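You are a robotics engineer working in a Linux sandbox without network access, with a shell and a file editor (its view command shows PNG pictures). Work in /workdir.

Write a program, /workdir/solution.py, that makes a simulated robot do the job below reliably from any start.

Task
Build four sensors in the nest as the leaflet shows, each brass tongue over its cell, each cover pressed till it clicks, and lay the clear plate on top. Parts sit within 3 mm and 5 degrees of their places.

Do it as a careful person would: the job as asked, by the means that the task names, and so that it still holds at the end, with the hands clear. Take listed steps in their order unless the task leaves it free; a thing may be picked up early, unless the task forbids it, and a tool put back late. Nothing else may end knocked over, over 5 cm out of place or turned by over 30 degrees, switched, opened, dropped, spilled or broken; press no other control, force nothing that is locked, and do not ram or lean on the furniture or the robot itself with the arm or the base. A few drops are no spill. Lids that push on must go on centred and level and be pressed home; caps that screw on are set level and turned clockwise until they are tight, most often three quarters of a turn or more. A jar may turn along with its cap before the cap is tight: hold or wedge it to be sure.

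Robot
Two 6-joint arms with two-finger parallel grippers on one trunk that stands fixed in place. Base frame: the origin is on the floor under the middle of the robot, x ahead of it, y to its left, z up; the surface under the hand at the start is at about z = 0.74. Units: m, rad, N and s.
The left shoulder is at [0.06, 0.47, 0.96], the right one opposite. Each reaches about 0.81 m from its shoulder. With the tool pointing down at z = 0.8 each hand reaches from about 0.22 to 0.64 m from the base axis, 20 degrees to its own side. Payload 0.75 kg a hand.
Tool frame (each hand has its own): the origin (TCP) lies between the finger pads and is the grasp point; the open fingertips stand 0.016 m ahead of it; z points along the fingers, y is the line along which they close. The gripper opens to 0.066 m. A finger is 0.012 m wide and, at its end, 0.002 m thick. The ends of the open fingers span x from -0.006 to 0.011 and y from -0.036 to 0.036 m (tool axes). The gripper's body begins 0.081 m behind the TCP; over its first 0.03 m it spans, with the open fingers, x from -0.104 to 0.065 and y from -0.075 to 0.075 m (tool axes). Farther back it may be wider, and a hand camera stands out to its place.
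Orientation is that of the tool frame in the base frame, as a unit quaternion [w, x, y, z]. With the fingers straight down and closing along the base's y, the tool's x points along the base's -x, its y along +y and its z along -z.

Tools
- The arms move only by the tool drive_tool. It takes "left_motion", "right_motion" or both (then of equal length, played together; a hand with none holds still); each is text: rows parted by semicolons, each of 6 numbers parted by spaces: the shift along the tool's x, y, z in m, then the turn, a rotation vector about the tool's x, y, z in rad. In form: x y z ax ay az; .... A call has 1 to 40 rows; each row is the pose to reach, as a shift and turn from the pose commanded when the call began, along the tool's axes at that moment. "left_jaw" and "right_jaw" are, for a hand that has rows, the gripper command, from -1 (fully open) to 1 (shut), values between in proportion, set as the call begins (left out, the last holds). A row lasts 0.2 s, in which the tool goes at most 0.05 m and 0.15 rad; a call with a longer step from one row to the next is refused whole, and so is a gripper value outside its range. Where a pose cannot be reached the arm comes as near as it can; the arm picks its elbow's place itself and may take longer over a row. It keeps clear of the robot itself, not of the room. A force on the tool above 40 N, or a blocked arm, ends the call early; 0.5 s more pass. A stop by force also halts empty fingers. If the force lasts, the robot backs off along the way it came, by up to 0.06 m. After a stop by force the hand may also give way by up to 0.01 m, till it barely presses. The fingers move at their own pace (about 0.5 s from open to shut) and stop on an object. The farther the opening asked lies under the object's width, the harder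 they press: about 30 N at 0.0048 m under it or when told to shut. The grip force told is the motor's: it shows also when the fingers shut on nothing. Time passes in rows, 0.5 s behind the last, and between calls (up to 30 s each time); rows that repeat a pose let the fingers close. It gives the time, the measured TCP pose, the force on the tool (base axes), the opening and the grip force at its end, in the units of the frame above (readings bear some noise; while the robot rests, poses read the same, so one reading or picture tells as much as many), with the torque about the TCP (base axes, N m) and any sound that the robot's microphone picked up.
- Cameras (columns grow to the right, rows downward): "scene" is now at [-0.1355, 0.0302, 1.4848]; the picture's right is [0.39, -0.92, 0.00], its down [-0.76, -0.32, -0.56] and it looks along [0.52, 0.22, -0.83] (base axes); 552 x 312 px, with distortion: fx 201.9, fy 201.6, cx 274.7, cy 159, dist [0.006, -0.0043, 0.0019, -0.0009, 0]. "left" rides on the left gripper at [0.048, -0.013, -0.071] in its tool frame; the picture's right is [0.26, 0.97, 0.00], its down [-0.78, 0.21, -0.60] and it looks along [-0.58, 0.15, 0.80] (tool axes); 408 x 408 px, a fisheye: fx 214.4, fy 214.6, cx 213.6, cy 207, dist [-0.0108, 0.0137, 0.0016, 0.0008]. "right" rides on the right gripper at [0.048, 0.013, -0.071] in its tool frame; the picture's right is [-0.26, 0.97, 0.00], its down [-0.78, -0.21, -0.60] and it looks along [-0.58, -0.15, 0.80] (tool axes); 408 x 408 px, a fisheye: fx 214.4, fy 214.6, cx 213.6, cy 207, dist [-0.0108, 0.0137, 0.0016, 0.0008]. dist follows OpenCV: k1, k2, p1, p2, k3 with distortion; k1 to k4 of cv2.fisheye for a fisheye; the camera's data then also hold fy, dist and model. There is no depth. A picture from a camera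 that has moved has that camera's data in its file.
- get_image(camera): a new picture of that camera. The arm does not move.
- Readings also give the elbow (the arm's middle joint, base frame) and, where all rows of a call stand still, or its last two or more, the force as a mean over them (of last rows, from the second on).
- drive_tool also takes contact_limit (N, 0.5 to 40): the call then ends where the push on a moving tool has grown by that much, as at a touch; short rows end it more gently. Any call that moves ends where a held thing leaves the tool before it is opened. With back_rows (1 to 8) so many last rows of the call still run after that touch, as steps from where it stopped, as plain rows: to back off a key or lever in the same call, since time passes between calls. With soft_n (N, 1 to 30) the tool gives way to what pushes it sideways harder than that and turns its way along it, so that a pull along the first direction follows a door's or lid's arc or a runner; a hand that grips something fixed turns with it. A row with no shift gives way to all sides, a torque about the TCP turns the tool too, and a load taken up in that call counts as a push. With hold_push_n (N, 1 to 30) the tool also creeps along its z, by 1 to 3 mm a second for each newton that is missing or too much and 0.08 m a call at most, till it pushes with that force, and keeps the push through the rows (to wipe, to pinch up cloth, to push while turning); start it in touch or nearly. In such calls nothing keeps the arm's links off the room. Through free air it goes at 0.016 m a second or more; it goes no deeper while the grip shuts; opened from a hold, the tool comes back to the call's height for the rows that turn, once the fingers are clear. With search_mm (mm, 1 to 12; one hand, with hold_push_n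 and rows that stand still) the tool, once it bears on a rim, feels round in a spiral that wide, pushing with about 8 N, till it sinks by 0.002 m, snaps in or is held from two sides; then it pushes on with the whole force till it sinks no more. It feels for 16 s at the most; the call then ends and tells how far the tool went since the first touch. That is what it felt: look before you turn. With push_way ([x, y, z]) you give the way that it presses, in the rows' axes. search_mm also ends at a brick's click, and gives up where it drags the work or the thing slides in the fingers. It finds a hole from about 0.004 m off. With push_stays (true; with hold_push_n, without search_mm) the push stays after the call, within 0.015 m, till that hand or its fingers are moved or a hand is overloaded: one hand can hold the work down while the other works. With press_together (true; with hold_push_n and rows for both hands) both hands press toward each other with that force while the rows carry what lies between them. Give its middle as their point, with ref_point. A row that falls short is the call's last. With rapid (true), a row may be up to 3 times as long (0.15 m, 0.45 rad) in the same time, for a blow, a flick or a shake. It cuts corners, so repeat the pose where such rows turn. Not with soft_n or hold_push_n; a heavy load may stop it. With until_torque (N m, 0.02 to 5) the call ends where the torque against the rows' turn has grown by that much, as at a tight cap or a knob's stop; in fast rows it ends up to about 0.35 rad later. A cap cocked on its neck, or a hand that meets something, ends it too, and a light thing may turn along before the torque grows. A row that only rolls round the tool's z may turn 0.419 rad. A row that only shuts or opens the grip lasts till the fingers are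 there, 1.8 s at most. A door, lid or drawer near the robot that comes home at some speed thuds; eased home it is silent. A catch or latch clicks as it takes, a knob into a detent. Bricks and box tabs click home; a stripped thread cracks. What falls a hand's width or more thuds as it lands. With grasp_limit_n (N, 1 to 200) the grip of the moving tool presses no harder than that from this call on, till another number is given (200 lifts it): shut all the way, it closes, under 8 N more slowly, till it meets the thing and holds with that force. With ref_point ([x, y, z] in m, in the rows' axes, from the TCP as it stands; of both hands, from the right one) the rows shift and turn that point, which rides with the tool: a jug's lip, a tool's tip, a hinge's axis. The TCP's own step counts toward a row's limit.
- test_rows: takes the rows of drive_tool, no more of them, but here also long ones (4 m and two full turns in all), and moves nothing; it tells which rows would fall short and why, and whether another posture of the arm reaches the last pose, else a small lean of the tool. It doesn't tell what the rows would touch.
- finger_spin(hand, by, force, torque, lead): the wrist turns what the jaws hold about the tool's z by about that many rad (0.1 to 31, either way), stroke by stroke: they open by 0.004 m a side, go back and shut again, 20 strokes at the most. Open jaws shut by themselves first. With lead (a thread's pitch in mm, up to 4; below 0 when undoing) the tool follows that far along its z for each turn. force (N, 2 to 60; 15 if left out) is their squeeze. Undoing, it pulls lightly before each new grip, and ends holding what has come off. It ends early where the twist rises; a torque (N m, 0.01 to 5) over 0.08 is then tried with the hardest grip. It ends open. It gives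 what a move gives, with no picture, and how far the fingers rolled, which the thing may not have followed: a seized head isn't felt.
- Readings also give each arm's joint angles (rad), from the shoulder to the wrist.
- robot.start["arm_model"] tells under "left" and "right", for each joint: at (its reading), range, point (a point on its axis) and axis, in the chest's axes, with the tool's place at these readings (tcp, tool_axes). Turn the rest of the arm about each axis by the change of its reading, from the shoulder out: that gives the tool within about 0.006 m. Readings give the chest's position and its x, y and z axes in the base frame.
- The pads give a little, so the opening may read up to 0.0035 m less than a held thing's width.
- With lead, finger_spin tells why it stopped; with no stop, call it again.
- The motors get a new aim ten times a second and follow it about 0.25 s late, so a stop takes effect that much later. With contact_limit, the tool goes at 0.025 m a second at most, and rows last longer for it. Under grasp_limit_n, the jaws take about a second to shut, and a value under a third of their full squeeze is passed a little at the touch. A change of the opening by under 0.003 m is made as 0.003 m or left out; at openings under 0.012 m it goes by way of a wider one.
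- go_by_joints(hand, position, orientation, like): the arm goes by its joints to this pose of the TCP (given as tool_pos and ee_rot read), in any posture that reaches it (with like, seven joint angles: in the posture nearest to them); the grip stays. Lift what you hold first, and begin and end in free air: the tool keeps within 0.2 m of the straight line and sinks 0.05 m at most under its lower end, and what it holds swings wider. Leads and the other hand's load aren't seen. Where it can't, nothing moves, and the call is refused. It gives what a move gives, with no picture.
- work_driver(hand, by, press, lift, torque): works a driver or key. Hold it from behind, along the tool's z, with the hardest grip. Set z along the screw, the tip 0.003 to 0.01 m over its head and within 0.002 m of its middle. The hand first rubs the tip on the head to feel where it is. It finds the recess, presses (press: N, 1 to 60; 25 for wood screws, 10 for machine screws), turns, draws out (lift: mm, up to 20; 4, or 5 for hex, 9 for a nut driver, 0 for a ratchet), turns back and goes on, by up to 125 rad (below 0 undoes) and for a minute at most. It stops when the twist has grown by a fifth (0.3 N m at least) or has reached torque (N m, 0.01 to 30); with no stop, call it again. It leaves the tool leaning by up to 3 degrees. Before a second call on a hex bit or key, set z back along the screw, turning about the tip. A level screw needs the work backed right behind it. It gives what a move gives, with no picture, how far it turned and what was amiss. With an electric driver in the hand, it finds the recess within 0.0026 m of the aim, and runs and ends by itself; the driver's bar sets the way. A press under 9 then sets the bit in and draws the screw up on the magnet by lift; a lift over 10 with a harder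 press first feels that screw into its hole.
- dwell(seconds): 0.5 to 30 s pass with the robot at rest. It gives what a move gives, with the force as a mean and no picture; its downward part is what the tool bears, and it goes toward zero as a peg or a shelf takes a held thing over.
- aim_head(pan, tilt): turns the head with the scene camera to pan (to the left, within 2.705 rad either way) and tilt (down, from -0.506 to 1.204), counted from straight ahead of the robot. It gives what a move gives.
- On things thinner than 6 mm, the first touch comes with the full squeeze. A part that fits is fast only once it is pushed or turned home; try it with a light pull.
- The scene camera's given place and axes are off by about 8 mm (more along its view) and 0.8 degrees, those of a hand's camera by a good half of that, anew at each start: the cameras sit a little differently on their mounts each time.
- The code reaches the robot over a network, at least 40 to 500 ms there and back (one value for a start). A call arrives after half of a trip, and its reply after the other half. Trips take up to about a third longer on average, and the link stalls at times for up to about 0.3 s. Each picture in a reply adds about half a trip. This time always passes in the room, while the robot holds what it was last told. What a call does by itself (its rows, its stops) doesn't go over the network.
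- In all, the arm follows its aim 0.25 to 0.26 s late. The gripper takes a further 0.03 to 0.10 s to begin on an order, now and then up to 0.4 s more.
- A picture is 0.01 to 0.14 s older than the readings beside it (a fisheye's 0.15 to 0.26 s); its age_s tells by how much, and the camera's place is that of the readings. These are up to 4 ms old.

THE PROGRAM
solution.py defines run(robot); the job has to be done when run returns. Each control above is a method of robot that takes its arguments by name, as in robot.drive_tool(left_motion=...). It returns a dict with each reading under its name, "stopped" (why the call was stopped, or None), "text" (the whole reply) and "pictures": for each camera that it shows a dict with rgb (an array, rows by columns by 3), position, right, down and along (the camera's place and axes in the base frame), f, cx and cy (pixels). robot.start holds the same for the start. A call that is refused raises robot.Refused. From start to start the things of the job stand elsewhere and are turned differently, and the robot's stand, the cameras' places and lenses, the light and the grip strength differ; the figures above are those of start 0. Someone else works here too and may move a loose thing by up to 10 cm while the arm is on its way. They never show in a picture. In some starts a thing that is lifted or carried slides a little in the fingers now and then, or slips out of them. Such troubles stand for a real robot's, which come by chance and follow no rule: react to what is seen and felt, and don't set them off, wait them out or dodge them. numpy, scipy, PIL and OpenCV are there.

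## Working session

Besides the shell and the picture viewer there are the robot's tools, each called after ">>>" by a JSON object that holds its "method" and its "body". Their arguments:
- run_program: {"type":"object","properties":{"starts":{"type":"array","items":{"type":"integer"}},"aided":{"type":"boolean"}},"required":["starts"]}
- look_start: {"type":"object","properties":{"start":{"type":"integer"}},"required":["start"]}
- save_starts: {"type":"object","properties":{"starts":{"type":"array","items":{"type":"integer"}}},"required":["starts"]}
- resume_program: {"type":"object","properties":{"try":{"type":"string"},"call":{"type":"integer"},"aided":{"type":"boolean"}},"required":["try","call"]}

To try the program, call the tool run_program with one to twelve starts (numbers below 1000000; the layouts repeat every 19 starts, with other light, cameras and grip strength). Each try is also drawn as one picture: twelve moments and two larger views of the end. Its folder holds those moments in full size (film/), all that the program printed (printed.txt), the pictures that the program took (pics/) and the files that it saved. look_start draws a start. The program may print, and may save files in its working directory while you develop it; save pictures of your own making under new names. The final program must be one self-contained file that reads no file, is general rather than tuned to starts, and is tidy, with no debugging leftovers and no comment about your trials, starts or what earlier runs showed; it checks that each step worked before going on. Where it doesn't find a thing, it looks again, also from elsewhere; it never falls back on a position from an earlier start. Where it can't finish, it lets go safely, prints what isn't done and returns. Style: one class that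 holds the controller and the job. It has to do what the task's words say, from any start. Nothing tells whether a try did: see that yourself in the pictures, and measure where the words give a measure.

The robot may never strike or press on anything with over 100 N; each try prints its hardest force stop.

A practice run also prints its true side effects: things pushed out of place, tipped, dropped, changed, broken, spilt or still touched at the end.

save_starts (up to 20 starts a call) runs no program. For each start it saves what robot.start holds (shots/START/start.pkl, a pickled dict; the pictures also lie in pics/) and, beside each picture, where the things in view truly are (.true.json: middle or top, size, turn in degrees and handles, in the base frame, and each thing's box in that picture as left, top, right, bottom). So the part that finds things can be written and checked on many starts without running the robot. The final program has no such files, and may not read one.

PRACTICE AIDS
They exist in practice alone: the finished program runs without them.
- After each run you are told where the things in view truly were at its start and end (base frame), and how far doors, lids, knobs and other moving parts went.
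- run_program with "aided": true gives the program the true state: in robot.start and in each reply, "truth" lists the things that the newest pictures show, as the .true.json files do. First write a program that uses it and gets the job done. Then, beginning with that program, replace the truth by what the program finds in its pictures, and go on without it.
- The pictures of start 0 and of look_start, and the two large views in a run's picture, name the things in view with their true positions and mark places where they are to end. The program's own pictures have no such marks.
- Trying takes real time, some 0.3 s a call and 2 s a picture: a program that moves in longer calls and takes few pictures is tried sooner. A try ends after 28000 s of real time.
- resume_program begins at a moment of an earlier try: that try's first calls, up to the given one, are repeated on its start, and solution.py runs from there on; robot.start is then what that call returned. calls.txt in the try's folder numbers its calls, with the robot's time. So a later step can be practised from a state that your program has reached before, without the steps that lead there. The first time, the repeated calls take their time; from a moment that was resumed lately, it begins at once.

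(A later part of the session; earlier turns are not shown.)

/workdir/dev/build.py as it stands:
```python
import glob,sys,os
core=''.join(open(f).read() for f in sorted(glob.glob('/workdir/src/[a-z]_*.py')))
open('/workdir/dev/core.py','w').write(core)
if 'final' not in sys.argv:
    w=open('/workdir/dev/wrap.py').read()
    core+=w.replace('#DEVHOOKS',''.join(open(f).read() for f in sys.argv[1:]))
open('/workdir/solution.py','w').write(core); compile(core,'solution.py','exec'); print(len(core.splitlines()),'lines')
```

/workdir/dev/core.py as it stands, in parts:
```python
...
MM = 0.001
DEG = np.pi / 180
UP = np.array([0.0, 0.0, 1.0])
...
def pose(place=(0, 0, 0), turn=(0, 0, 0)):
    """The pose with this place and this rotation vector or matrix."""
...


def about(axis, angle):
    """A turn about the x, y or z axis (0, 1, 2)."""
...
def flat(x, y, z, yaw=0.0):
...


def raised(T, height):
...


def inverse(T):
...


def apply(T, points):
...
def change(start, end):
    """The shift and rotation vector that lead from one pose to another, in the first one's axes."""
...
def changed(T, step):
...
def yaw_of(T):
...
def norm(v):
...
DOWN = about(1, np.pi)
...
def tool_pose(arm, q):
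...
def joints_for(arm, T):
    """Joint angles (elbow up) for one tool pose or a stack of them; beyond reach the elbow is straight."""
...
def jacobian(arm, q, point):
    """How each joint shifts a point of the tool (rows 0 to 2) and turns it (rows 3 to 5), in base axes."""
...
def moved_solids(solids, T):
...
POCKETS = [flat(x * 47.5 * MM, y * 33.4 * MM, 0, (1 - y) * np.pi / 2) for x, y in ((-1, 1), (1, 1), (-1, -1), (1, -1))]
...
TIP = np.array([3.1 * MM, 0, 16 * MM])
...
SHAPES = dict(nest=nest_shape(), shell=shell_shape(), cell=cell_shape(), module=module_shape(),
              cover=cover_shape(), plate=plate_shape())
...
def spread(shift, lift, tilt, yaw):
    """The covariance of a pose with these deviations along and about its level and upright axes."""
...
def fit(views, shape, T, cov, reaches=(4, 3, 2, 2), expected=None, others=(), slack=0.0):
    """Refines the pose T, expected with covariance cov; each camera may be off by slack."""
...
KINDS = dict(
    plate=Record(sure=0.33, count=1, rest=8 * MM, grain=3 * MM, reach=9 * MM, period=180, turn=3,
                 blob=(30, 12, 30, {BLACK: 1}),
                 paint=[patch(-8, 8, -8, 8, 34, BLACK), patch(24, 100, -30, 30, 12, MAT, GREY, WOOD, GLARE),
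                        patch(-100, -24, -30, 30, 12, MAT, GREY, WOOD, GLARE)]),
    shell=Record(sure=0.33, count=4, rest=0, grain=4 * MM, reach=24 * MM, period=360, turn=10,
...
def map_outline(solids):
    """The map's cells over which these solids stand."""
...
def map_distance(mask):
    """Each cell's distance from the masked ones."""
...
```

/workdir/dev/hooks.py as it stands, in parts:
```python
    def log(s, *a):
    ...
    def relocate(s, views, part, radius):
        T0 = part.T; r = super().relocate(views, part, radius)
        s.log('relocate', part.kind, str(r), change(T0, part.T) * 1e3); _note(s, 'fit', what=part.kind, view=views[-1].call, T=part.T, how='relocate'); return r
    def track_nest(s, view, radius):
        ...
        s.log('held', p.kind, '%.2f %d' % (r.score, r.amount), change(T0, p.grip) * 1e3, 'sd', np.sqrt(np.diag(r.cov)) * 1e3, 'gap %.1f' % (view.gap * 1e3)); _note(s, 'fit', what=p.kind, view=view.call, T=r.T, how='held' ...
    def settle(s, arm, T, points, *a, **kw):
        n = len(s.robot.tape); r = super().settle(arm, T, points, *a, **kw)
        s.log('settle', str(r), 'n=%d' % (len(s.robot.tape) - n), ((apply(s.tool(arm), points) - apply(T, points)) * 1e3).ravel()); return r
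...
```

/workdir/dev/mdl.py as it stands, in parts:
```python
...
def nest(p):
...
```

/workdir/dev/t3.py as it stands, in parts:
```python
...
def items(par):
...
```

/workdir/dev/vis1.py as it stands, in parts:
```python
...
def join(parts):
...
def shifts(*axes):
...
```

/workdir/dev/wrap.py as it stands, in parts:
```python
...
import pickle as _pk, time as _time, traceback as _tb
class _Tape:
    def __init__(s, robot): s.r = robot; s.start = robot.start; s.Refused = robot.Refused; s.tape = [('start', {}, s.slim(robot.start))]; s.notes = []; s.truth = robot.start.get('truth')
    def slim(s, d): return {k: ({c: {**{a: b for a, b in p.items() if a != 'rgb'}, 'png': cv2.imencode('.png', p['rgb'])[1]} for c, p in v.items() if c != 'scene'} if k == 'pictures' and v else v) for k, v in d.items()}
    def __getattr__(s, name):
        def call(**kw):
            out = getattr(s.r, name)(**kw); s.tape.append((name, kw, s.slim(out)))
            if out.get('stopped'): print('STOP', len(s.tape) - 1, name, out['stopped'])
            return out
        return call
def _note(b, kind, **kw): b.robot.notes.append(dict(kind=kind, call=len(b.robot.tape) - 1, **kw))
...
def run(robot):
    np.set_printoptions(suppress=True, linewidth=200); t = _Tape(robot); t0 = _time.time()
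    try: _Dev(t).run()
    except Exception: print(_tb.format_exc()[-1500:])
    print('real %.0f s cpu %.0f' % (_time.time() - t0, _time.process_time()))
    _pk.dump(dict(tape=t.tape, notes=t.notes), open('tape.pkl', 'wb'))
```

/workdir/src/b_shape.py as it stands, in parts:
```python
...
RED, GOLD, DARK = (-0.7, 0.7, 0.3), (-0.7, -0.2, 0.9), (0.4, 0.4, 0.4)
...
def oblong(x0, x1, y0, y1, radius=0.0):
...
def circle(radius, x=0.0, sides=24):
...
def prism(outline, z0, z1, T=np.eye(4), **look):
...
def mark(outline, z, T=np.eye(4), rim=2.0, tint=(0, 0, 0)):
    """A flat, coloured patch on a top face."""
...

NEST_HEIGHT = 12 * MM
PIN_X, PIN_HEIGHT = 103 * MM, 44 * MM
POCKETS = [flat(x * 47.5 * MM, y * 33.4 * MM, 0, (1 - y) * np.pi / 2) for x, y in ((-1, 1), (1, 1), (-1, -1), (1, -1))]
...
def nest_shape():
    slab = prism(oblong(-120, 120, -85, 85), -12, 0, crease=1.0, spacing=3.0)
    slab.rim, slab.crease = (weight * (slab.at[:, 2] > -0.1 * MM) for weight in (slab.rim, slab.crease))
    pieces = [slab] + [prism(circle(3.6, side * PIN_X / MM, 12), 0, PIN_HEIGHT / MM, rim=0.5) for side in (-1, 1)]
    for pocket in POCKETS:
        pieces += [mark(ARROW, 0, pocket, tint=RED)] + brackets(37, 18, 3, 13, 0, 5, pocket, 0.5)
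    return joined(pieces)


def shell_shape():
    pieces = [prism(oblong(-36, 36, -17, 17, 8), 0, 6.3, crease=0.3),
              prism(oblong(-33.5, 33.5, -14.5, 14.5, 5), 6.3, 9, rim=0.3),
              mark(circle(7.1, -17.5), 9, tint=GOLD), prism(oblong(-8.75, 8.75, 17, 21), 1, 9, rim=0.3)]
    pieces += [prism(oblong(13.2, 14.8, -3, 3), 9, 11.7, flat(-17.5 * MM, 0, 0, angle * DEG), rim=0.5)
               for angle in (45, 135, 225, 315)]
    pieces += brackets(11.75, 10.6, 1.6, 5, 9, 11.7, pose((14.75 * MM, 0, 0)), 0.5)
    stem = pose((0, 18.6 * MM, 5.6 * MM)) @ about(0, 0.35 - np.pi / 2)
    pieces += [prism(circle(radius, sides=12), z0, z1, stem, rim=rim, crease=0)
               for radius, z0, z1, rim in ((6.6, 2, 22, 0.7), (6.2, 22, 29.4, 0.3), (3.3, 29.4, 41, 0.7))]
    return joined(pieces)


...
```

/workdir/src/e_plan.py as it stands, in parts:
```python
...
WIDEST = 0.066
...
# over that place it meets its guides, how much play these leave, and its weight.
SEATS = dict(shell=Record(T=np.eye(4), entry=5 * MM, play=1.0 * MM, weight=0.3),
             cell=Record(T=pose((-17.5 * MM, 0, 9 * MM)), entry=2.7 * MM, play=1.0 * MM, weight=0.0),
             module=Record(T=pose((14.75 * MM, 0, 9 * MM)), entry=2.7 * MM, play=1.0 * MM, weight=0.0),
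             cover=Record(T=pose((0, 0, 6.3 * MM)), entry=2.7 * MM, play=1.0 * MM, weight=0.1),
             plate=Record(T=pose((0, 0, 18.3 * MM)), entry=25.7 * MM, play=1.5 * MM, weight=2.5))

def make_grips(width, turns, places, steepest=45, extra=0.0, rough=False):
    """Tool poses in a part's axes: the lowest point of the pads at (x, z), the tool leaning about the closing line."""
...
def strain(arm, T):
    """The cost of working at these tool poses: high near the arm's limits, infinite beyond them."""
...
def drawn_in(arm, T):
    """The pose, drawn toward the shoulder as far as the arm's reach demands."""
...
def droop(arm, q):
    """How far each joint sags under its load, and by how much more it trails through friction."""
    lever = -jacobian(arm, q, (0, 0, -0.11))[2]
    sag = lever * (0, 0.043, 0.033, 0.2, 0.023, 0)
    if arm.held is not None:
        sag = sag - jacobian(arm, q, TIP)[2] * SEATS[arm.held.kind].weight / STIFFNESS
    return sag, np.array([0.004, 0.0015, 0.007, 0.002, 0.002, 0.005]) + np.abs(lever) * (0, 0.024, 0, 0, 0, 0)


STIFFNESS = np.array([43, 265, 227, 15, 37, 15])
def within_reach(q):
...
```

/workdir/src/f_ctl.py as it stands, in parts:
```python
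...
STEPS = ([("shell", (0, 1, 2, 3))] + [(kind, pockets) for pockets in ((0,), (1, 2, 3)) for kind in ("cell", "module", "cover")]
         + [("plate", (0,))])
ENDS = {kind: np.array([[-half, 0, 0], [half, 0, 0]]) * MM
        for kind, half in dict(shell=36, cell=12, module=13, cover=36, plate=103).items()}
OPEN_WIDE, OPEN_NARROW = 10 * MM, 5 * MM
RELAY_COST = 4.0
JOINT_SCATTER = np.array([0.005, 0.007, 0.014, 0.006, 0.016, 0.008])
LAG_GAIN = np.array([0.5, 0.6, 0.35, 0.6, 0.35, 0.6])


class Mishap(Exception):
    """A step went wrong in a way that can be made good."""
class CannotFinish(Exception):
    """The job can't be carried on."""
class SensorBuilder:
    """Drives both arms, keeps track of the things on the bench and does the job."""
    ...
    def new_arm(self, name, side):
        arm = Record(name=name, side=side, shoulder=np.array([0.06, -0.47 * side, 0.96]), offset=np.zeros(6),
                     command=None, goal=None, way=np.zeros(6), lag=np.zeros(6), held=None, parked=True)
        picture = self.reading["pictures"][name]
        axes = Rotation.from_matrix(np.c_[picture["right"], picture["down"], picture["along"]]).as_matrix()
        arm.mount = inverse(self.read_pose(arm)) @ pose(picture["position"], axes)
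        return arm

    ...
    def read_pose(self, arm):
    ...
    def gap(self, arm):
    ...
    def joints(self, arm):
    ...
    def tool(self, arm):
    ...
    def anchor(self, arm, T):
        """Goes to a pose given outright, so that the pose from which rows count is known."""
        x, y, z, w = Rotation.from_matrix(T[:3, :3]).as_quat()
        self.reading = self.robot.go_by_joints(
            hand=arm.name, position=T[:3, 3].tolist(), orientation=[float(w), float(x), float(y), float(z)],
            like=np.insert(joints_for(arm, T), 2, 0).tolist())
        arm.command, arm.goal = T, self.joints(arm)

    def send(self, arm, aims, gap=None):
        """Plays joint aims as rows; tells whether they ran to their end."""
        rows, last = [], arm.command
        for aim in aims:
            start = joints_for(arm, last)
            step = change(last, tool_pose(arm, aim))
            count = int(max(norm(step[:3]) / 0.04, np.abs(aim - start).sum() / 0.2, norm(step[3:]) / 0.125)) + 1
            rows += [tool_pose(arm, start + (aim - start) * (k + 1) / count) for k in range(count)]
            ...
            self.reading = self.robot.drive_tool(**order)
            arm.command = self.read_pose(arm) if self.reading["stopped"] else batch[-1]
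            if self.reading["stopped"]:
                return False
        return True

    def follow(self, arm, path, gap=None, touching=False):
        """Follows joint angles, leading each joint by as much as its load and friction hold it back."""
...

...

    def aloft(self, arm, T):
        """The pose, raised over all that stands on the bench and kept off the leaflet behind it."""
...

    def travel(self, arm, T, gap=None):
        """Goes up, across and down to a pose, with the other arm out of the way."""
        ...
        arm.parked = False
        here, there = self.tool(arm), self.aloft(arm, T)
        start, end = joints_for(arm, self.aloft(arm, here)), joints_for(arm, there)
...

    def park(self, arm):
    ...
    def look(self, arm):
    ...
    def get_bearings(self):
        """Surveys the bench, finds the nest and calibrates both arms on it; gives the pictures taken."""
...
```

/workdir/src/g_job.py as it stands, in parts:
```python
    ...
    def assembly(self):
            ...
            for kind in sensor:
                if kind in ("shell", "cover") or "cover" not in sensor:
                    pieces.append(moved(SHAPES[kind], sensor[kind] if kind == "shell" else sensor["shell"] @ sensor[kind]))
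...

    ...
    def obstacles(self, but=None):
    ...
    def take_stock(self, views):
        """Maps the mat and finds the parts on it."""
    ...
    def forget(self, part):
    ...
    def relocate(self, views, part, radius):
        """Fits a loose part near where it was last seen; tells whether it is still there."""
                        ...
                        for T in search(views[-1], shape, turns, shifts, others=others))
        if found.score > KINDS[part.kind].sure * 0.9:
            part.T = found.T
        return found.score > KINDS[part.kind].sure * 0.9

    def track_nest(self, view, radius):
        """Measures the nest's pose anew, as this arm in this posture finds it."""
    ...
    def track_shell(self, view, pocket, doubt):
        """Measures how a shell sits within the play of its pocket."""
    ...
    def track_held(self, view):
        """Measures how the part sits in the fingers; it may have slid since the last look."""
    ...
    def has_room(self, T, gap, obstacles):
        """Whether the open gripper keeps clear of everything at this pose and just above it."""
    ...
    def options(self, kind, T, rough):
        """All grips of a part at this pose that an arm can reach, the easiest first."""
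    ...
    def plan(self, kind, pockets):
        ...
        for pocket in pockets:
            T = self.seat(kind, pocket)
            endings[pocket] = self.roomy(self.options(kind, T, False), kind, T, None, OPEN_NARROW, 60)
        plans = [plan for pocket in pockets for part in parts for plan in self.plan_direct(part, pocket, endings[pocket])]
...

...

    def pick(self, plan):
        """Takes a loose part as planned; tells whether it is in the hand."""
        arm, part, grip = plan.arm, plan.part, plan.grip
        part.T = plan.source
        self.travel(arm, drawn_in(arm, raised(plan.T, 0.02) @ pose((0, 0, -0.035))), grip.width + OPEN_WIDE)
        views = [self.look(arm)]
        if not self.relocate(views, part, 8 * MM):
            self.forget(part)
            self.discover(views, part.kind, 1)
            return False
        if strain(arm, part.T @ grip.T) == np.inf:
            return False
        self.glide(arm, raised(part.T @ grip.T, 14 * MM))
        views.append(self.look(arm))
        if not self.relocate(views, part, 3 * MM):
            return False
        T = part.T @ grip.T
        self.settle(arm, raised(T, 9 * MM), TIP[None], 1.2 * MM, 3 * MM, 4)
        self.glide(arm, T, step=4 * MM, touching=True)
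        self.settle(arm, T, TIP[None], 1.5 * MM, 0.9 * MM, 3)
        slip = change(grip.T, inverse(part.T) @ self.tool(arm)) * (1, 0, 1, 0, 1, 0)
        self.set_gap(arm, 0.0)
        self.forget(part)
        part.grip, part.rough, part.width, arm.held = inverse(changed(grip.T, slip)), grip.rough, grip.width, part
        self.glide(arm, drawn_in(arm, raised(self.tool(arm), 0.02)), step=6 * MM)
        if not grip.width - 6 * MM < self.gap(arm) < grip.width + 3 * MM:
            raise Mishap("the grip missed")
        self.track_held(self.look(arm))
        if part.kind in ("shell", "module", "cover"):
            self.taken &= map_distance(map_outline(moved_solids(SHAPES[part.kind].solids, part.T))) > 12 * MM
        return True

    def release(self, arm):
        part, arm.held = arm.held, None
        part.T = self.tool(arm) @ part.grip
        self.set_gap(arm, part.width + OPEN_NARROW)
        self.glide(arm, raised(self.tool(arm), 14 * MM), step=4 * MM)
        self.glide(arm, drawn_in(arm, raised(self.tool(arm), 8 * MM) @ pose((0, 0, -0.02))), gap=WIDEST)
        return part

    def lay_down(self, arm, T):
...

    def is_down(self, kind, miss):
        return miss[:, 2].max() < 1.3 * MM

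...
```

```bash
cd /workdir/dev; python3 v10.py 012_start0
```

```text
0 2 0.006 mean  -0.3  -1.8  -1.7 sd   0.9   0.7   1.4 | lag  -3.1 -16.6   5.1  -0.0  -8.6  -0.8 sd   1.3   4.9   9.6   1.8   6.1   1.4
0 2 0.003 mean   0.2  -1.8  -1.0 sd   0.6   0.6   1.2 | lag  -3.0 -17.1   8.4  -0.3  -9.7  -0.8 sd   1.0   3.1   4.1   1.4   2.8   1.0
0 2 0 mean   0.4  -1.8  -0.6 sd   0.5   0.5   1.7 | lag  -2.9 -15.4   6.5  -0.2  -7.6  -0.8 sd   1.0   3.4   5.1   1.6   4.5   1.5
0 6 0.006 mean  -0.8  -2.0  -2.2 sd   1.0   0.7   1.4 | lag  -2.9 -16.2   2.4  -1.1  -8.1  -0.7 sd   0.8   5.7   9.4   1.4   6.7   0.8
0 6 0.003 mean  -0.3  -1.9  -1.9 sd   0.5   0.6   1.0 | lag  -3.1 -15.2   1.7  -0.5  -5.6  -0.9 sd   0.8   4.5   8.1   1.2   6.3   0.8
0 6 0 mean  -0.0  -1.9  -1.5 sd   0.6   0.5   0.9 | lag  -2.7 -14.5   1.8  -1.3  -4.8  -0.5 sd   0.8   5.7  11.1   1.6   8.3   0.7
0 18 0.006 mean  -1.0  -1.6  -3.9 sd   0.7   0.4   1.4 | lag  -2.8 -18.9   2.2   0.4  -7.1  -0.2 sd   0.9   3.9   8.8   1.8   7.0   0.8
0 18 0.003 mean  -0.2  -1.6  -2.6 sd   0.5   0.4   0.9 | lag  -2.8 -18.0   4.6   0.2  -6.8  -0.2 sd   0.9   3.8   8.9   2.0   6.3   0.9
0 18 0 mean  -0.2  -1.6  -2.0 sd   0.6   0.4   0.8 | lag  -3.0 -17.2   5.5   0.5  -8.2  -0.5 sd   0.8   4.8  10.8   1.7   7.8   0.5
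1 2 0.006 mean  -1.4  -4.9  -1.2 sd   0.7   0.4   0.6 | lag  -7.6  -4.7 -13.5   0.5   6.5  -3.9 sd   0.5   2.2   4.6   2.2   4.9   4.9
1 2 0.003 mean  -0.9  -4.7  -1.0 sd   0.6   0.4   0.5 | lag  -7.6  -5.2 -11.4   0.9   6.3  -6.1 sd   0.5   1.9   4.1   1.4   4.6   3.8
1 2 0 mean  -0.6  -4.6  -0.5 sd   0.3   0.4   0.4 | lag  -7.4  -3.9 -11.9   0.4   7.6  -6.1 sd   0.6   2.4   4.7   2.3   4.6   4.4
1 6 0.006 mean  -1.1  -4.8  -1.2 sd   0.6   0.3   0.8 | lag  -7.5  -5.2 -12.4   0.3   6.3  -3.5 sd   0.5   1.7   5.2   1.9   4.6   3.7
1 6 0.003 mean  -0.8  -4.7  -1.3 sd   0.6   0.3   0.8 | lag  -7.4  -5.5 -12.0   0.4   7.6  -5.3 sd   0.7   1.8   4.4   1.6   4.5   2.7
1 6 0 mean  -0.4  -4.6  -1.0 sd   0.8   0.4   0.5 | lag  -7.5  -5.4 -10.8   0.9   7.6  -6.6 sd   0.5   2.6   5.4   1.7   4.1   3.1
1 18 0.006 mean  -1.2  -4.7  -1.5 sd   0.7   0.5   0.6 | lag  -7.4  -4.6 -14.5   0.4   8.7  -3.0 sd   0.5   2.7   5.1   2.4   4.8   3.5
1 18 0.003 mean  -1.0  -4.8  -1.4 sd   0.7   0.4   0.6 | lag  -7.6  -4.4 -14.4  -0.2   9.7  -4.9 sd   0.4   1.8   5.1   1.7   4.0   3.7
1 18 0 mean  -1.0  -4.7  -1.3 sd   0.8   0.5   0.5 | lag  -7.4  -3.9 -14.8  -0.2   9.9  -3.9 sd   0.6   1.9   5.3   1.8   4.3   3.5
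```

```bash
cd /workdir
python3 - <<'EOF'
s=open('src/f_ctl.py').read()
a=s.index('    def follow(self'); b=s.index('    def aloft(self')
s=s[:a]+'''    def follow(self, arm, path, gap=None):
        """Follows joint angles, leading each joint by as much as its load and friction hold it back."""
        aims = []
        for q in path:
            arm.way, arm.goal = np.clip(arm.way + (q - arm.goal) / TURNABOUT, -1, 1), q
            sag, friction = droop(arm, q)
            aims.append(within_reach(q - arm.offset - sag + friction * arm.way))
        self.send(arm, aims + aims[-1:], gap)

    def glide(self, arm, T, step=8 * MM, gap=None):
        """Moves the tool in a straight line to a pose."""
        start = tool_pose(arm, arm.goal)
        way = change(start, T)
        count = int(max(norm(way[:3]) / step, norm(way[3:]) / 0.08)) + 1
        self.follow(arm, [joints_for(arm, changed(start, way * (k + 1) / count)) for k in range(count)], gap)

    def lift(self, arm, height, step=4 * MM, gap=None):
        self.glide(arm, drawn_in(arm, raised(tool_pose(arm, arm.goal), height)), step, gap)

    def set_gap(self, arm, gap):
        self.send(arm, [joints_for(arm, arm.command)] * 4, gap)

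    def nudge(self, arm, drop, points, shifts, step=1.5 * MM):
        """Lowers the tool while the wrist alone, which sticks least, shifts these points of it sideways."""
        rows = np.vstack([jacobian(arm, arm.goal, point)[:2, 3:] for point in points])
        wrist = np.linalg.solve(rows.T @ rows + np.eye(3) * 1e-4, rows.T @ shifts[:, :2].ravel())
        start = tool_pose(arm, arm.goal + np.r_[0, 0, 0, wrist])
        drop += (apply(start, points) - apply(tool_pose(arm, arm.goal), points))[:, 2].mean()
        count = int(abs(drop) / step) + 1
        self.follow(arm, [joints_for(arm, raised(start, -drop * (k + 1) / count)) for k in range(count)])

    def home_in(self, arm, T, points, gains=(1.0, 0.7, 0.5, 0.5, 0.5, 0.5)):
        """Comes down onto a pose in ever shorter steps; the waning gain averages out the arm's tremor."""
        for k, gain in enumerate(gains):
            miss = apply(self.tool(arm), points) - apply(T, points)
            above = miss[:, 2].mean()
            if k >= 2 and abs(above) < 1.2 * MM and norm(miss[:, :2]).max() < 1.0 * MM:
                return
            self.nudge(arm, min(0.55 * above + 1 * MM, above) * (abs(above) > 1.2 * MM), points, -gain * miss)

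'''+s[b:]
s=s.replace("JOINT_SCATTER = np.array([0.005, 0.007, 0.014, 0.006, 0.016, 0.008])\nLAG_GAIN = np.array([0.5, 0.6, 0.35, 0.6, 0.35, 0.6])","TURNABOUT = np.array([0.002, 0.001, 0.001, 0.004, 0.004, 0.004])")
s=s.replace(" lag=np.zeros(6),","")
s=s.replace('''        """Plays joint aims as rows; tells whether they ran to their end."""''','''        """Plays joint aims as rows."""''')
s=s.replace('''            arm.command = self.read_pose(arm) if self.reading["stopped"] else batch[-1]
            if self.reading["stopped"]:
                return False
        return True
''','''            arm.command = batch[-1]
            if self.reading["stopped"]:
                arm.command, arm.goal, arm.adrift = self.read_pose(arm), self.joints(arm), True
                raise Mishap(self.reading["stopped"])
''')
s=s.replace("arm.command, arm.goal = T, self.joints(arm)\n","arm.command, arm.goal, arm.adrift = T, self.joints(arm), False\n")
s=s.replace("held=None, parked=True)","adrift=True, held=None, parked=True)")
s=s.replace("here, there = self.tool(arm), self.aloft(arm, T)","here, there = tool_pose(arm, arm.goal), self.aloft(arm, T)")
open('src/f_ctl.py','w').write(s)

s=open('src/b_shape.py').read()
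s=s.replace("NEST_HEIGHT = 12 * MM","NEST_HEIGHT = 14 * MM").replace("103 * MM, 44 * MM","103 * MM, 42 * MM").replace("85), -12, 0, crease","85), -14, 0, crease")
s=s.replace("oblong(-36, 36, -17, 17, 8), 0, 6.3, crease=0.3","oblong(-36, 36, -17, 17, 8), 0, 8, crease=0.3").replace("5), 6.3, 9, rim=0.3","5), 8, 10.7, rim=0.3")
s=s.replace("mark(circle(7.1, -17.5), 9, tint=GOLD), prism(oblong(-8.75, 8.75, 17, 21), 1, 9, rim=0.3)","mark(circle(7.1, -17.5), 10.7, tint=GOLD), prism(oblong(-8.75, 8.75, 17, 21), 1, 10.7, rim=0.3)")
s=s.replace("-3, 3), 9, 11.7, flat","-3, 3), 10.7, 13.4, flat").replace("1.6, 5, 9, 11.7,","1.6, 5, 10.7, 13.4,").replace("18.6 * MM, 5.6 * MM","18.6 * MM, 7.2 * MM")
open('src/b_shape.py','w').write(s)

s=open('src/e_plan.py').read()
s=s.replace("-17.5 * MM, 0, 9 * MM","-17.5 * MM, 0, 10.7 * MM").replace("14.75 * MM, 0, 9 * MM","14.75 * MM, 0, 10.7 * MM").replace("(0, 0, 6.3 * MM)","(0, 0, 8 * MM)").replace("18.3 * MM)), entry=25.7","20 * MM)), entry=22")
s=s.replace("np.array([0.004, 0.0015, 0.007, 0.002, 0.002, 0.005]) + np.abs(lever) * (0, 0.024, 0, 0, 0, 0)","np.array([0.0045, 0.0015, 0.006, 0.001, 0.0, 0.003]) + np.abs(lever) * (0, 0.022, 0, 0, 0, 0)")
open('src/e_plan.py','w').write(s)
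EOF
grep -n "def make_grips" -A22 src/e_plan.py
```

```text
18:def make_grips(width, turns, places, steepest=45, extra=0.0, rough=False):
19-    """Tool poses in a part's axes: the lowest point of the pads at (x, z), the tool leaning about the closing line."""
20-    grips = []
21-    for turn in turns:
22-        for x, z, cost in places:
23-            for lean in np.arange(-steepest, steepest + 1, 5) * DEG:
24-                corner = TIP + (4.8 * MM * np.clip(lean / 0.4, -1, 1), 0, 0)
25-                height = z * MM + (4.8 * MM - abs(corner[0] - TIP[0])) * abs(np.sin(lean))
26-                T = flat(x * MM, 0, height, turn * DEG) @ about(1, -lean) @ DOWN @ pose(-corner)
27-                grips.append(Record(T=T, width=width * MM, rough=rough, cost=extra + cost + ((lean + 0.15) / 0.5) ** 2))
28-    return grips
29-
30-
31-GRIPS = dict(
32-    shell=make_grips(34, (0, 180), [(s * x, z, c + d) for s in (-1, 1) for x, c in ((15, 0), (18, 0.3)) for z, d in ((1.5, 0), (3, 1))]),
33-    cell=make_grips(24.5, (0, 90, 180, 270), [(0, 0.8, 0)]),
34-    module=make_grips(23, (0, 180), [(0, 2.2, 0)]) + make_grips(34.7, (48.5, 131.5, 228.5, 311.5), [(0, 1.2, 0)], 45, 3, True),
35-    cover=make_grips(34, (0, 180), [(s * x, z, c + d) for s in (-1, 1) for x, c in ((14, 0), (19, 0.5)) for z, d in ((3.5, 0), (6, 1))]),
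36-    plate=make_grips(28, range(0, 360, 15), [(0, 16, 0)], 55))
37-
38-
39-def look_alikes(kind, T):
40-    """The poses in which a part looks the same."""
```

```bash
cd /workdir; python3 - <<'EOF'
s=open('src/e_plan.py').read()
a=s.index('def make_grips('); b=s.index('def look_alikes')
s=s[:a]+'''def make_grips(width, turns, height, steepest=45, rough=False):
    """Tool poses in a part's axes: the pads' lowest point at this height, the tool leaning about the closing line."""
    grips = []
    for turn in turns:
        for lean in np.arange(-steepest, steepest + 1, 5) * DEG:
            corner = TIP + (4.8 * MM * np.clip(lean / 0.4, -1, 1), 0, 0)
            z = height * MM + (4.8 * MM - abs(corner[0] - TIP[0])) * abs(np.sin(lean))
            T = flat(0, 0, z, turn * DEG) @ about(1, -lean) @ DOWN @ pose(-corner)
            grips.append(Record(T=T, width=width * MM, rough=rough, cost=3 * rough + ((lean + 0.15) / 0.5) ** 2))
    return grips


def beside_stem(grips, level):
    """These grips, shifted into the lanes between a seated shell's stem and the pocket's corners."""
    edges = np.vstack([np.linspace((x0, 0, 15.75), (x1, 0, -44), 80) for x0, x1 in ((-1.7, -23.3), (7.9, 19.8))]) * MM
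    shifted = []
    for grip in grips:
        x, _, z = (apply(grip.T, edges) / MM + level * UP).T
        for side in (-1, 1):
            inner = max((half - side * x[z < top]).max(initial=-99) for half, top in ((8.75, 12), (6.6, 17)))
            outer = min((half - side * x[z < top]).min(initial=99) for half, top in ((24, 6.5), (32, level + 7)))
            if outer - inner > 3.5:
                T = pose((side * min((inner + outer) / 2, inner + 4) * MM, 0, 0)) @ grip.T
                shifted.append(Record(T=T, width=grip.width, rough=False, cost=grip.cost + (4 / (outer - inner)) ** 2))
    return shifted


GRIPS = dict(
    shell=beside_stem(make_grips(34, (0, 180), 3), 0),
    cell=make_grips(24.5, (0, 90, 180, 270), 1.0),
    module=make_grips(23, (0, 180), 2.0) + make_grips(34.7, (48.5, 131.5, 228.5, 311.5), 1.2, rough=True),
    cover=beside_stem(make_grips(34, (0, 180), 4.5), 8),
    plate=make_grips(28, range(0, 360, 15), 16, 55))


'''+s[b:]
open('src/e_plan.py','w').write(s)
EOF
python3 dev/build.py; cd dev; python3 -c "
from rp import *
for k in ('shell','cover'):
  print(k,[(round(np.arctan2(-g.T[2,0],-g.T[2,2])/DEG),round(apply(g.T,TIP)[0]*1e3,1),round(g.cost,1)) for g in GRIPS[k] if g.T[1,1]>0])
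"
```

```text
1449 lines
shell [(-25, np.float64(-26.6), np.float64(1.4)), (-25, np.float64(14.9), np.float64(1.5)), (-20, np.float64(-25.1), np.float64(0.8)), (-20, np.float64(15.0), np.float64(1.4)), (-15, np.float64(15.4), np.float64(1.0)), (-10, np.float64(15.6), np.float64(1.0)), (10, np.float64(-16.3), np.float64(1.7)), (15, np.float64(-15.9), np.float64(1.6)), (20, np.float64(-15.5), np.float64(1.7)), (20, np.float64(23.2), np.float64(1.2)), (25, np.float64(-15.1), np.float64(2.3)), (25, np.float64(24.8), np.float64(1.7)), (30, np.float64(-15.0), np.float64(2.6)), (30, np.float64(25.4), np.float64(2.3)), (35, np.float64(-14.6), np.float64(3.3)), (40, np.float64(-14.4), np.float64(3.7)), (45, np.float64(-14.0), np.float64(4.5))]
cover [(-45, np.float64(-22.9), np.float64(1.7)), (-45, np.float64(7.0), np.float64(1.7)), (-40, np.float64(-21.4), np.float64(1.2)), (-40, np.float64(6.8), np.float64(1.2)), (-35, np.float64(-20.6), np.float64(0.9)), (-35, np.float64(6.5), np.float64(0.9)), (-30, np.float64(-19.8), np.float64(0.6)), (-30, np.float64(6.3), np.float64(0.6)), (-25, np.float64(-19.0), np.float64(0.4)), (-25, np.float64(14.8), np.float64(0.4)), (-20, np.float64(-18.3), np.float64(0.2)), (-20, np.float64(15.0), np.float64(0.2)), (-15, np.float64(-18.1), np.float64(0.1)), (-15, np.float64(15.2), np.float64(0.1)), (-10, np.float64(-17.8), np.float64(0.1)), (-10, np.float64(15.3), np.float64(0.1)), (-5, np.float64(-17.1), np.float64(0.1)), (-5, np.float64(15.7), np.float64(0.1)), (0, np.float64(-16.8), np.float64(0.2)), (0, np.float64(16.2), np.float64(0.2)), (5, np.float64(-16.2), np.float64(0.3)), (5, np.float64(16.5), np.float64(0.3)), (10, np.float64(-15.7), np.float64(0.5)), (10, np.float64(16.8), np.float64(0.5)), (15, np.float64(-15.3), np.float64(0.7)), (15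, np.float64(17.3), np.float64(0.7)), (20, np.float64(-15.0), np.float64(1.1)), (20, np.float64(17.6), np.float64(1.0)), (25, np.float64(-14.8), np.float64(1.4)), (25, np.float64(17.8), np.float64(1.4)), (30, np.float64(-6.3), np.float64(1.8)), (30, np.float64(18.4), np.float64(1.8)), (35, np.float64(-6.5), np.float64(2.3)), (35, np.float64(19.1), np.float64(2.4)), (40, np.float64(-6.8), np.float64(2.9)), (40, np.float64(19.3), np.float64(2.9)), (45, np.float64(-7.0), np.float64(3.5)), (45, np.float64(20.6), np.float64(3.5))]
```

```bash
cd /workdir; python3 - <<'EOF'
s=open('src/e_plan.py').read()
a=s.index('def beside_stem('); b=s.index('GRIPS = dict')
s=s[:a]+'''def beside_stem(grips, level):
    """These grips, shifted to either side until the fingers clear the shell's stem, which lies lower by level."""
    edges = np.vstack([np.linspace((x0, 0, 15.75), (x1, 0, -44), 80) for x0, x1 in ((-1.7, -23.3), (7.9, 19.8))]) * MM
    shifted = []
    for grip in grips:
        x, _, z = (apply(grip.T, edges) / MM + level * UP).T
        for side in (-1, 1):
            shift = 3.5 + max((half - side * x[z < top]).max(initial=0) for half, top in ((8.75, 12), (6.6, 18.5)))
            if shift < 25:
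                shifted.append(Record(T=pose((side * shift * MM, 0, 0)) @ grip.T, width=grip.width, rough=False,
                                      cost=grip.cost + (shift / 25) ** 4))
    return shifted


'''+s[b:]
s=s.replace("make_grips(34, (0, 180), 3), 0)","make_grips(34, (0, 180), 4.0), 0)")
open('src/e_plan.py','w').write(s)
EOF
python3 dev/build.py; cd dev; python3 -c "
from rp import *
for k in ('shell','cover'):
  print(k,' '.join('%d:%.0f(%.1f)'%(round(np.arctan2(-g.T[2,0],-g.T[2,2])/DEG),apply(g.T,TIP)[0]*1e3,g.cost) for g in GRIPS[k] if g.T[1,1]>0))
"
```

```text
1448 lines
shell -45:15(1.9) -40:16(1.6) -35:16(1.3) -30:16(1.0) -25:-29(1.2) -25:16(0.8) -20:-27(0.8) -20:17(0.6) -15:-24(0.6) -15:17(0.4) -10:-23(0.5) -10:17(0.3) -5:-21(0.4) -5:18(0.3) 0:-20(0.5) 0:19(0.4) 5:-19(0.6) 5:19(0.5) 10:-18(0.8) 10:20(0.7) 15:-17(1.1) 15:22(1.0) 20:-17(1.5) 20:23(1.3) 25:-16(1.9) 25:25(1.8) 30:-16(2.3) 30:27(2.5) 35:-16(2.7) 35:29(3.3) 40:-16(3.2) 45:-15(3.8)
cover -45:-26(2.3) -45:7(1.6) -40:-24(1.6) -40:6(1.2) -35:-22(1.1) -35:14(1.1) -30:-21(0.8) -30:14(0.8) -25:-20(0.5) -25:14(0.6) -20:-19(0.3) -20:15(0.5) -15:-18(0.2) -15:15(0.3) -10:-18(0.2) -10:15(0.2) -5:-17(0.2) -5:15(0.2) 0:-17(0.3) 0:16(0.3) 5:-16(0.4) 5:16(0.4) 10:-15(0.7) 10:17(0.6) 15:-15(0.9) 15:18(0.8) 20:-15(1.3) 20:18(1.1) 25:-14(1.7) 25:19(1.5) 30:-14(2.1) 30:19(1.9) 35:-14(2.6) 35:20(2.5) 40:-6(2.9) 40:21(3.1) 45:-7(3.5) 45:22(3.8)
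```

```bash
cd /workdir; python3 - <<'EOF'
s=open('src/g_job.py').read()
s=s.replace('''            T = self.seat(kind, pocket)
            endings[pocket] = self.roomy(self.options(kind, T, False), kind, T, None, OPEN_NARROW, 60)''','''            T = raised(self.seat(kind, pocket), 1.6 * MM)
            endings[pocket] = self.roomy(self.options(kind, T, False), kind, T, None, OPEN_NARROW, 60)''')
a=s.index('    def pick(self')
s=s[:a]+'''    def pick(self, plan):
        """Takes a loose part as planned."""
        arm, part, grip = plan.arm, plan.part, plan.grip
        part.T, part.tries = plan.source, part.tries + 0.25
        self.travel(arm, drawn_in(arm, raised(plan.T, 0.02) @ pose((0, 0, -0.035))), grip.width + OPEN_WIDE)
        views = [self.look(arm)]
        self.relocate(views, part, 8 * MM)
        if strain(arm, part.T @ grip.T) == np.inf:
            raise Mishap(f"the {part.kind} is out of this grip's reach")
        self.glide(arm, raised(part.T @ grip.T, 14 * MM))
        views.append(self.look(arm))
        self.relocate(views, part, 3 * MM)
        T = part.T @ grip.T
        self.home_in(arm, raised(T, 8 * MM), PADS, (1.0,))
        self.home_in(arm, T, PADS, (0.7, 0.5, 0.5, 0.5))
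        self.set_gap(arm, 0.0)
        slip = change(grip.T, inverse(part.T) @ self.tool(arm)) * (1, 0, 1, 0, 1, 0)
        self.forget(part)
        part.grip, part.rough, part.width, arm.held = inverse(changed(grip.T, slip)), grip.rough, grip.width, part
        self.lift(arm, 0.02, 6 * MM)
        if not grip.width - 6 * MM < self.gap(arm) < grip.width + 2 * MM:
            raise Mishap("the grip missed")
        if part.kind in ("shell", "module", "cover"):
            self.taken &= map_distance(map_outline(moved_solids(SHAPES[part.kind].solids, part.T))) > 12 * MM

    def release(self, arm):
        """Opens the fingers as far as there is room and draws them clear."""
        part, arm.held = arm.held, None
        part.T, obstacles = self.tool(arm) @ part.grip, self.obstacles()
        roomy = self.has_room(raised(self.tool(arm), 2.5 * MM), part.width + OPEN_WIDE + 3 * MM, obstacles)
        self.set_gap(arm, part.width + (OPEN_WIDE if roomy else OPEN_NARROW))
        self.lift(arm, 16 * MM)
        self.glide(arm, drawn_in(arm, raised(self.tool(arm), 8 * MM) @ pose((0, 0, -0.015))), gap=WIDEST)
        return part

    def lay_down(self, arm, T):
        """Lays the held part on the mat."""
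        part = arm.held
        self.travel(arm, drawn_in(arm, raised(T @ inverse(part.grip), 0.02)))
        self.track_held(self.look(arm))
        self.glide(arm, raised(T @ inverse(part.grip), -2.5 * MM), step=4 * MM)
        self.loose.append(self.release(arm))
        part.T = flat(*part.T[:2, 3], self.mat_height, yaw_of(part.T))

    def sight_seat(self, arm, pocket, radius):
        """Measures the held part and its seat in one picture; gives the seat's pose."""
        view, kind = self.look(arm), arm.held.kind
        self.track_held(view)
        self.track_nest(view, radius)
        if kind not in ("shell", "plate"):
            self.track_shell(view, pocket, 0.3 * MM)
        return self.seat(kind, pocket)

    def insert(self, arm, pocket):
        """Lowers the held part into its seat; when it lands on a guide, it is lifted and tried again."""
        part, fits = arm.held, SEATS[arm.held.kind]
        seat = self.seat(part.kind, pocket)
        self.travel(arm, drawn_in(arm, raised(seat @ inverse(part.grip), fits.entry + 0.022)))
        seat = self.sight_seat(arm, pocket, 6 * MM)
        self.glide(arm, raised(seat @ inverse(part.grip), fits.entry + 9 * MM))
        seat = self.sight_seat(arm, pocket, 2 * MM)
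        for aside in AIMS:
            goal, ends = seat @ pose(aside * fits.play) @ inverse(part.grip), apply(part.grip, ENDS[part.kind])
            self.home_in(arm, raised(goal, fits.entry + 2.5 * MM), ends)
            miss = apply(self.tool(arm), ends) - apply(goal, ends)
            self.nudge(arm, miss[:, 2].max() - fits.inside + 2.5 * MM, ends, -0.3 * miss, 0.7 * MM)
            seat = self.sight_seat(arm, pocket, 2 * MM)
            miss = apply(inverse(seat) @ self.tool(arm) @ part.grip, ENDS[part.kind]) - ENDS[part.kind]
            if self.is_down(part.kind, miss):
                if miss[:, 2].max() > 1.3 * MM:
                    self.lift(arm, -miss[:, 2].max() - 0.5 * MM, 2 * MM)
                return
            self.lift(arm, fits.entry - fits.inside + 9 * MM)
        raise Mishap(f"the {part.kind} does not go in")

    def is_down(self, kind, miss):
        return miss[:, 2].max() < SEATS[kind].inside

    def check_seated(self, arm, part, pocket):
        """Looks whether a released part sits in its place, and notes how."""
        view = self.look(arm)
        self.track_nest(view, 3 * MM)
        seat = self.seat(part.kind, pocket)
        found = fit([view], SHAPES[part.kind], seat, spread(1.5 * MM, 1 * MM, 0.03, 0.03), (5, 4, 3, 2, 2), others=self.obstacles().solids)
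        if part.kind == "shell":
            self.sensors[pocket]["shell"] = POCKETS[pocket]
            self.track_shell(view, pocket, 1 * MM)
        else:
            self.sensors[pocket][part.kind] = SEATS[part.kind].T
        return found

    def press_cover(self, arm, pocket):
        """Presses the middle of a cover with the shut fingers, ever harder, until it clicks."""
        top = apply(self.seat("cover", pocket), UP * 12 * MM)
        outward = np.arctan2(*(top - arm.shoulder)[1::-1])
        poses = [flat(*top, outward) @ about(1, -lean) @ DOWN @ pose(-TIP - (4.8 * MM * min(lean / 0.1, 1), 0, 0)) for lean in np.arange(0, 0.9, 0.05)]
        T = min(poses, key=lambda T: strain(arm, T) + 2 * (1 + T[2, 2]))
        self.travel(arm, drawn_in(arm, raised(T, 0.02)), 0.0)
        before = self.nest.T
        self.track_nest(self.look(arm), 4 * MM)
        T = self.nest.T @ inverse(before) @ T
        self.glide(arm, raised(T, 10 * MM))
        self.home_in(arm, raised(T, 4 * MM), PADS, (1.0, 0.6))
        self.lift(arm, -5 * MM)
        rest, give = joints_for(arm, arm.command), -jacobian(arm, self.joints(arm), TIP)[2] / STIFFNESS
        clicked = False
        for force in (6, 10, 14, 18, 22, 26, 30, 34):
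            self.send(arm, [within_reach(rest + give * force)] * 3)
            clicked = "click" in self.reading["text"]
            if clicked:
                break
        self.send(arm, [rest] * 2)
        self.lift(arm, 0.03, 8 * MM)
        return clicked

    # ------------------------------------------------------------ the job

    def next_step(self):
        """The kind of part that the leaflet asks for next, and the pockets that lack it."""
        for kind, pockets in STEPS:
            if lacking := [pocket for pocket in pockets if kind not in self.sensors[pocket]]:
                return kind, lacking
        return None

    def install(self, kind, pockets):
        """Brings one part of this kind home in one of these pockets, or a stage nearer."""
        plan = self.plan(kind, pockets)
        if plan is None:
            raise CannotFinish(f"no {kind} can be brought to its place")
        self.pick(plan)
        if plan.relay is not None:
            self.lay_down(plan.arm, plan.relay)
            return
        self.insert(plan.arm, plan.pocket)
        self.check_seated(plan.arm, self.release(plan.arm), plan.pocket)
        if kind == "cover":
            self.press_cover(plan.arm, plan.pocket)

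    def work(self):
        while step := self.next_step():
            self.install(*step)
        for arm in self.arms:
            self.park(arm)

    def run(self):
        self.take_stock(self.get_bearings())
        self.work()


def run(robot):
    SensorBuilder(robot).run()
'''
s=s.replace('''        if found.score > KINDS[part.kind].sure * 0.9:
            part.T = found.T
        return found.score > KINDS[part.kind].sure * 0.9
''','''        if found.score < KINDS[part.kind].sure * 0.9:
            raise Mishap(f"the {part.kind} is not where it was")
        part.T = found.T
        return found
''')
s=s.replace('''                if kind in ("shell", "cover") or "cover" not in sensor:''','''                if kind in ("shell", "cover") or kind != "plate" and "cover" not in sensor:''')
open('src/g_job.py','w').write(s)
s=open('src/f_ctl.py').read()
s=s.replace("RELAY_COST = 4.0","""RELAY_COST = 4.0
PADS = TIP + np.array([[0, -0.02, 0], [0, 0.02, 0]])
AIMS = np.array([(0, 0), (0, 0), (0, 0), (0.6, 0.6), (-0.6, -0.6), (0.6, -0.6), (-0.6, 0.6), (0, 0),
                 (1.2, 0), (-1.2, 0), (0, 1.2), (0, -1.2)]) @ np.eye(2, 3)""")
open('src/f_ctl.py','w').write(s)
s=open('src/e_plan.py').read()
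s=s.replace("entry=5 * MM,","entry=5 * MM, inside=3.2 * MM,").replace("entry=2.7 * MM,","entry=2.7 * MM, inside=1.4 * MM,").replace("entry=22 * MM,","entry=22 * MM, inside=18 * MM,")
open('src/e_plan.py','w').write(s)

s=open('dev/hooks.py').read()
a=s.index('    def settle'); b=s.index('    def is_down')
s=s[:a]+'''    def home_in(s, arm, T, points, *a, **kw):
        n = len(s.robot.tape); r = super().home_in(arm, T, points, *a, **kw)
        s.log('home', 'n=%d' % (len(s.robot.tape) - n), ((apply(s.tool(arm), points) - apply(T, points)) * 1e3).ravel()); return r
    def install(s, kind, pockets):
        s.robot.states[len(s.robot.tape) - 1] = _pk.dumps({k: v for k, v in vars(s).items() if k not in ('robot', 'reading', 'recent')})
        return super().install(kind, pockets)
'''+s[b:]
s=s.replace("s.log('relocate', part.kind, str(r),","s.log('relocate', part.kind, '%.2f' % r.score,")
open('dev/hooks.py','w').write(s)
s=open('dev/wrap.py').read()
s=s.replace("s.notes = [];","s.notes = []; s.states = {};").replace("dict(tape=t.tape, notes=t.notes)","dict(tape=t.tape, notes=t.notes, states=t.states)")
s=s.replace("            if out.get('stopped'): print('STOP', len(s.tape) - 1, name, out['stopped'])\n","""            if out.get('stopped'): print('STOP', len(s.tape) - 1, name, out['stopped'][:100])
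            for line in out['text'].splitlines():
                if line.split(':')[0] not in _PLAIN and not line.startswith(('left', 'right', 'truth')): open('log.txt', 'a').write('%4d TEXT %s\\n' % (len(s.tape) - 1, line[:200])) if name != 'get_image' else 0
""").replace("class _Tape:","_PLAIN = ('clock', 'chest position', 'chest axes', 'head pan, tilt')\nclass _Tape:")
open('dev/wrap.py','w').write(s)
EOF
cat > dev/x_views.py <<'EOF'
    def next_step(s):
        n = sum(len(x) for x in s.sensors)
        if n in (4, 5, 6, 7, 17) and n not in s.done:
            s.done.add(n); point = apply(s.nest.T @ POCKETS[0], (0, 0, .01)) if n < 17 else s.nest.T[:3, 3]
            arm = s.arms[0] if point[1] > 0 else s.arms[1]; out = np.arctan2(*(point - arm.shoulder)[1::-1])
            for twist, lean, roll in ((0, 0, 0), (0, .5, 0), (2.6, 0.1, 0), (1.4, .2, 0), (-1.4, .2, 0), (2.6, .5, 0)):
                T = flat(*point, out) @ about(1, -lean) @ about(2, twist) @ DOWN @ pose((-.02, 0, -.045 - .03 * (n == 17)))
                s.travel(arm, drawn_in(arm, T), WIDEST); v = s.look(arm); _note(s, 'study', n=n, view=v.call, nest=s.nest.T, sensors=[dict(x) for x in s.sensors])
        return super().next_step()
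EOF
python3 dev/build.py dev/hooks.py dev/x_views.py
```

```text
1492 lines
```

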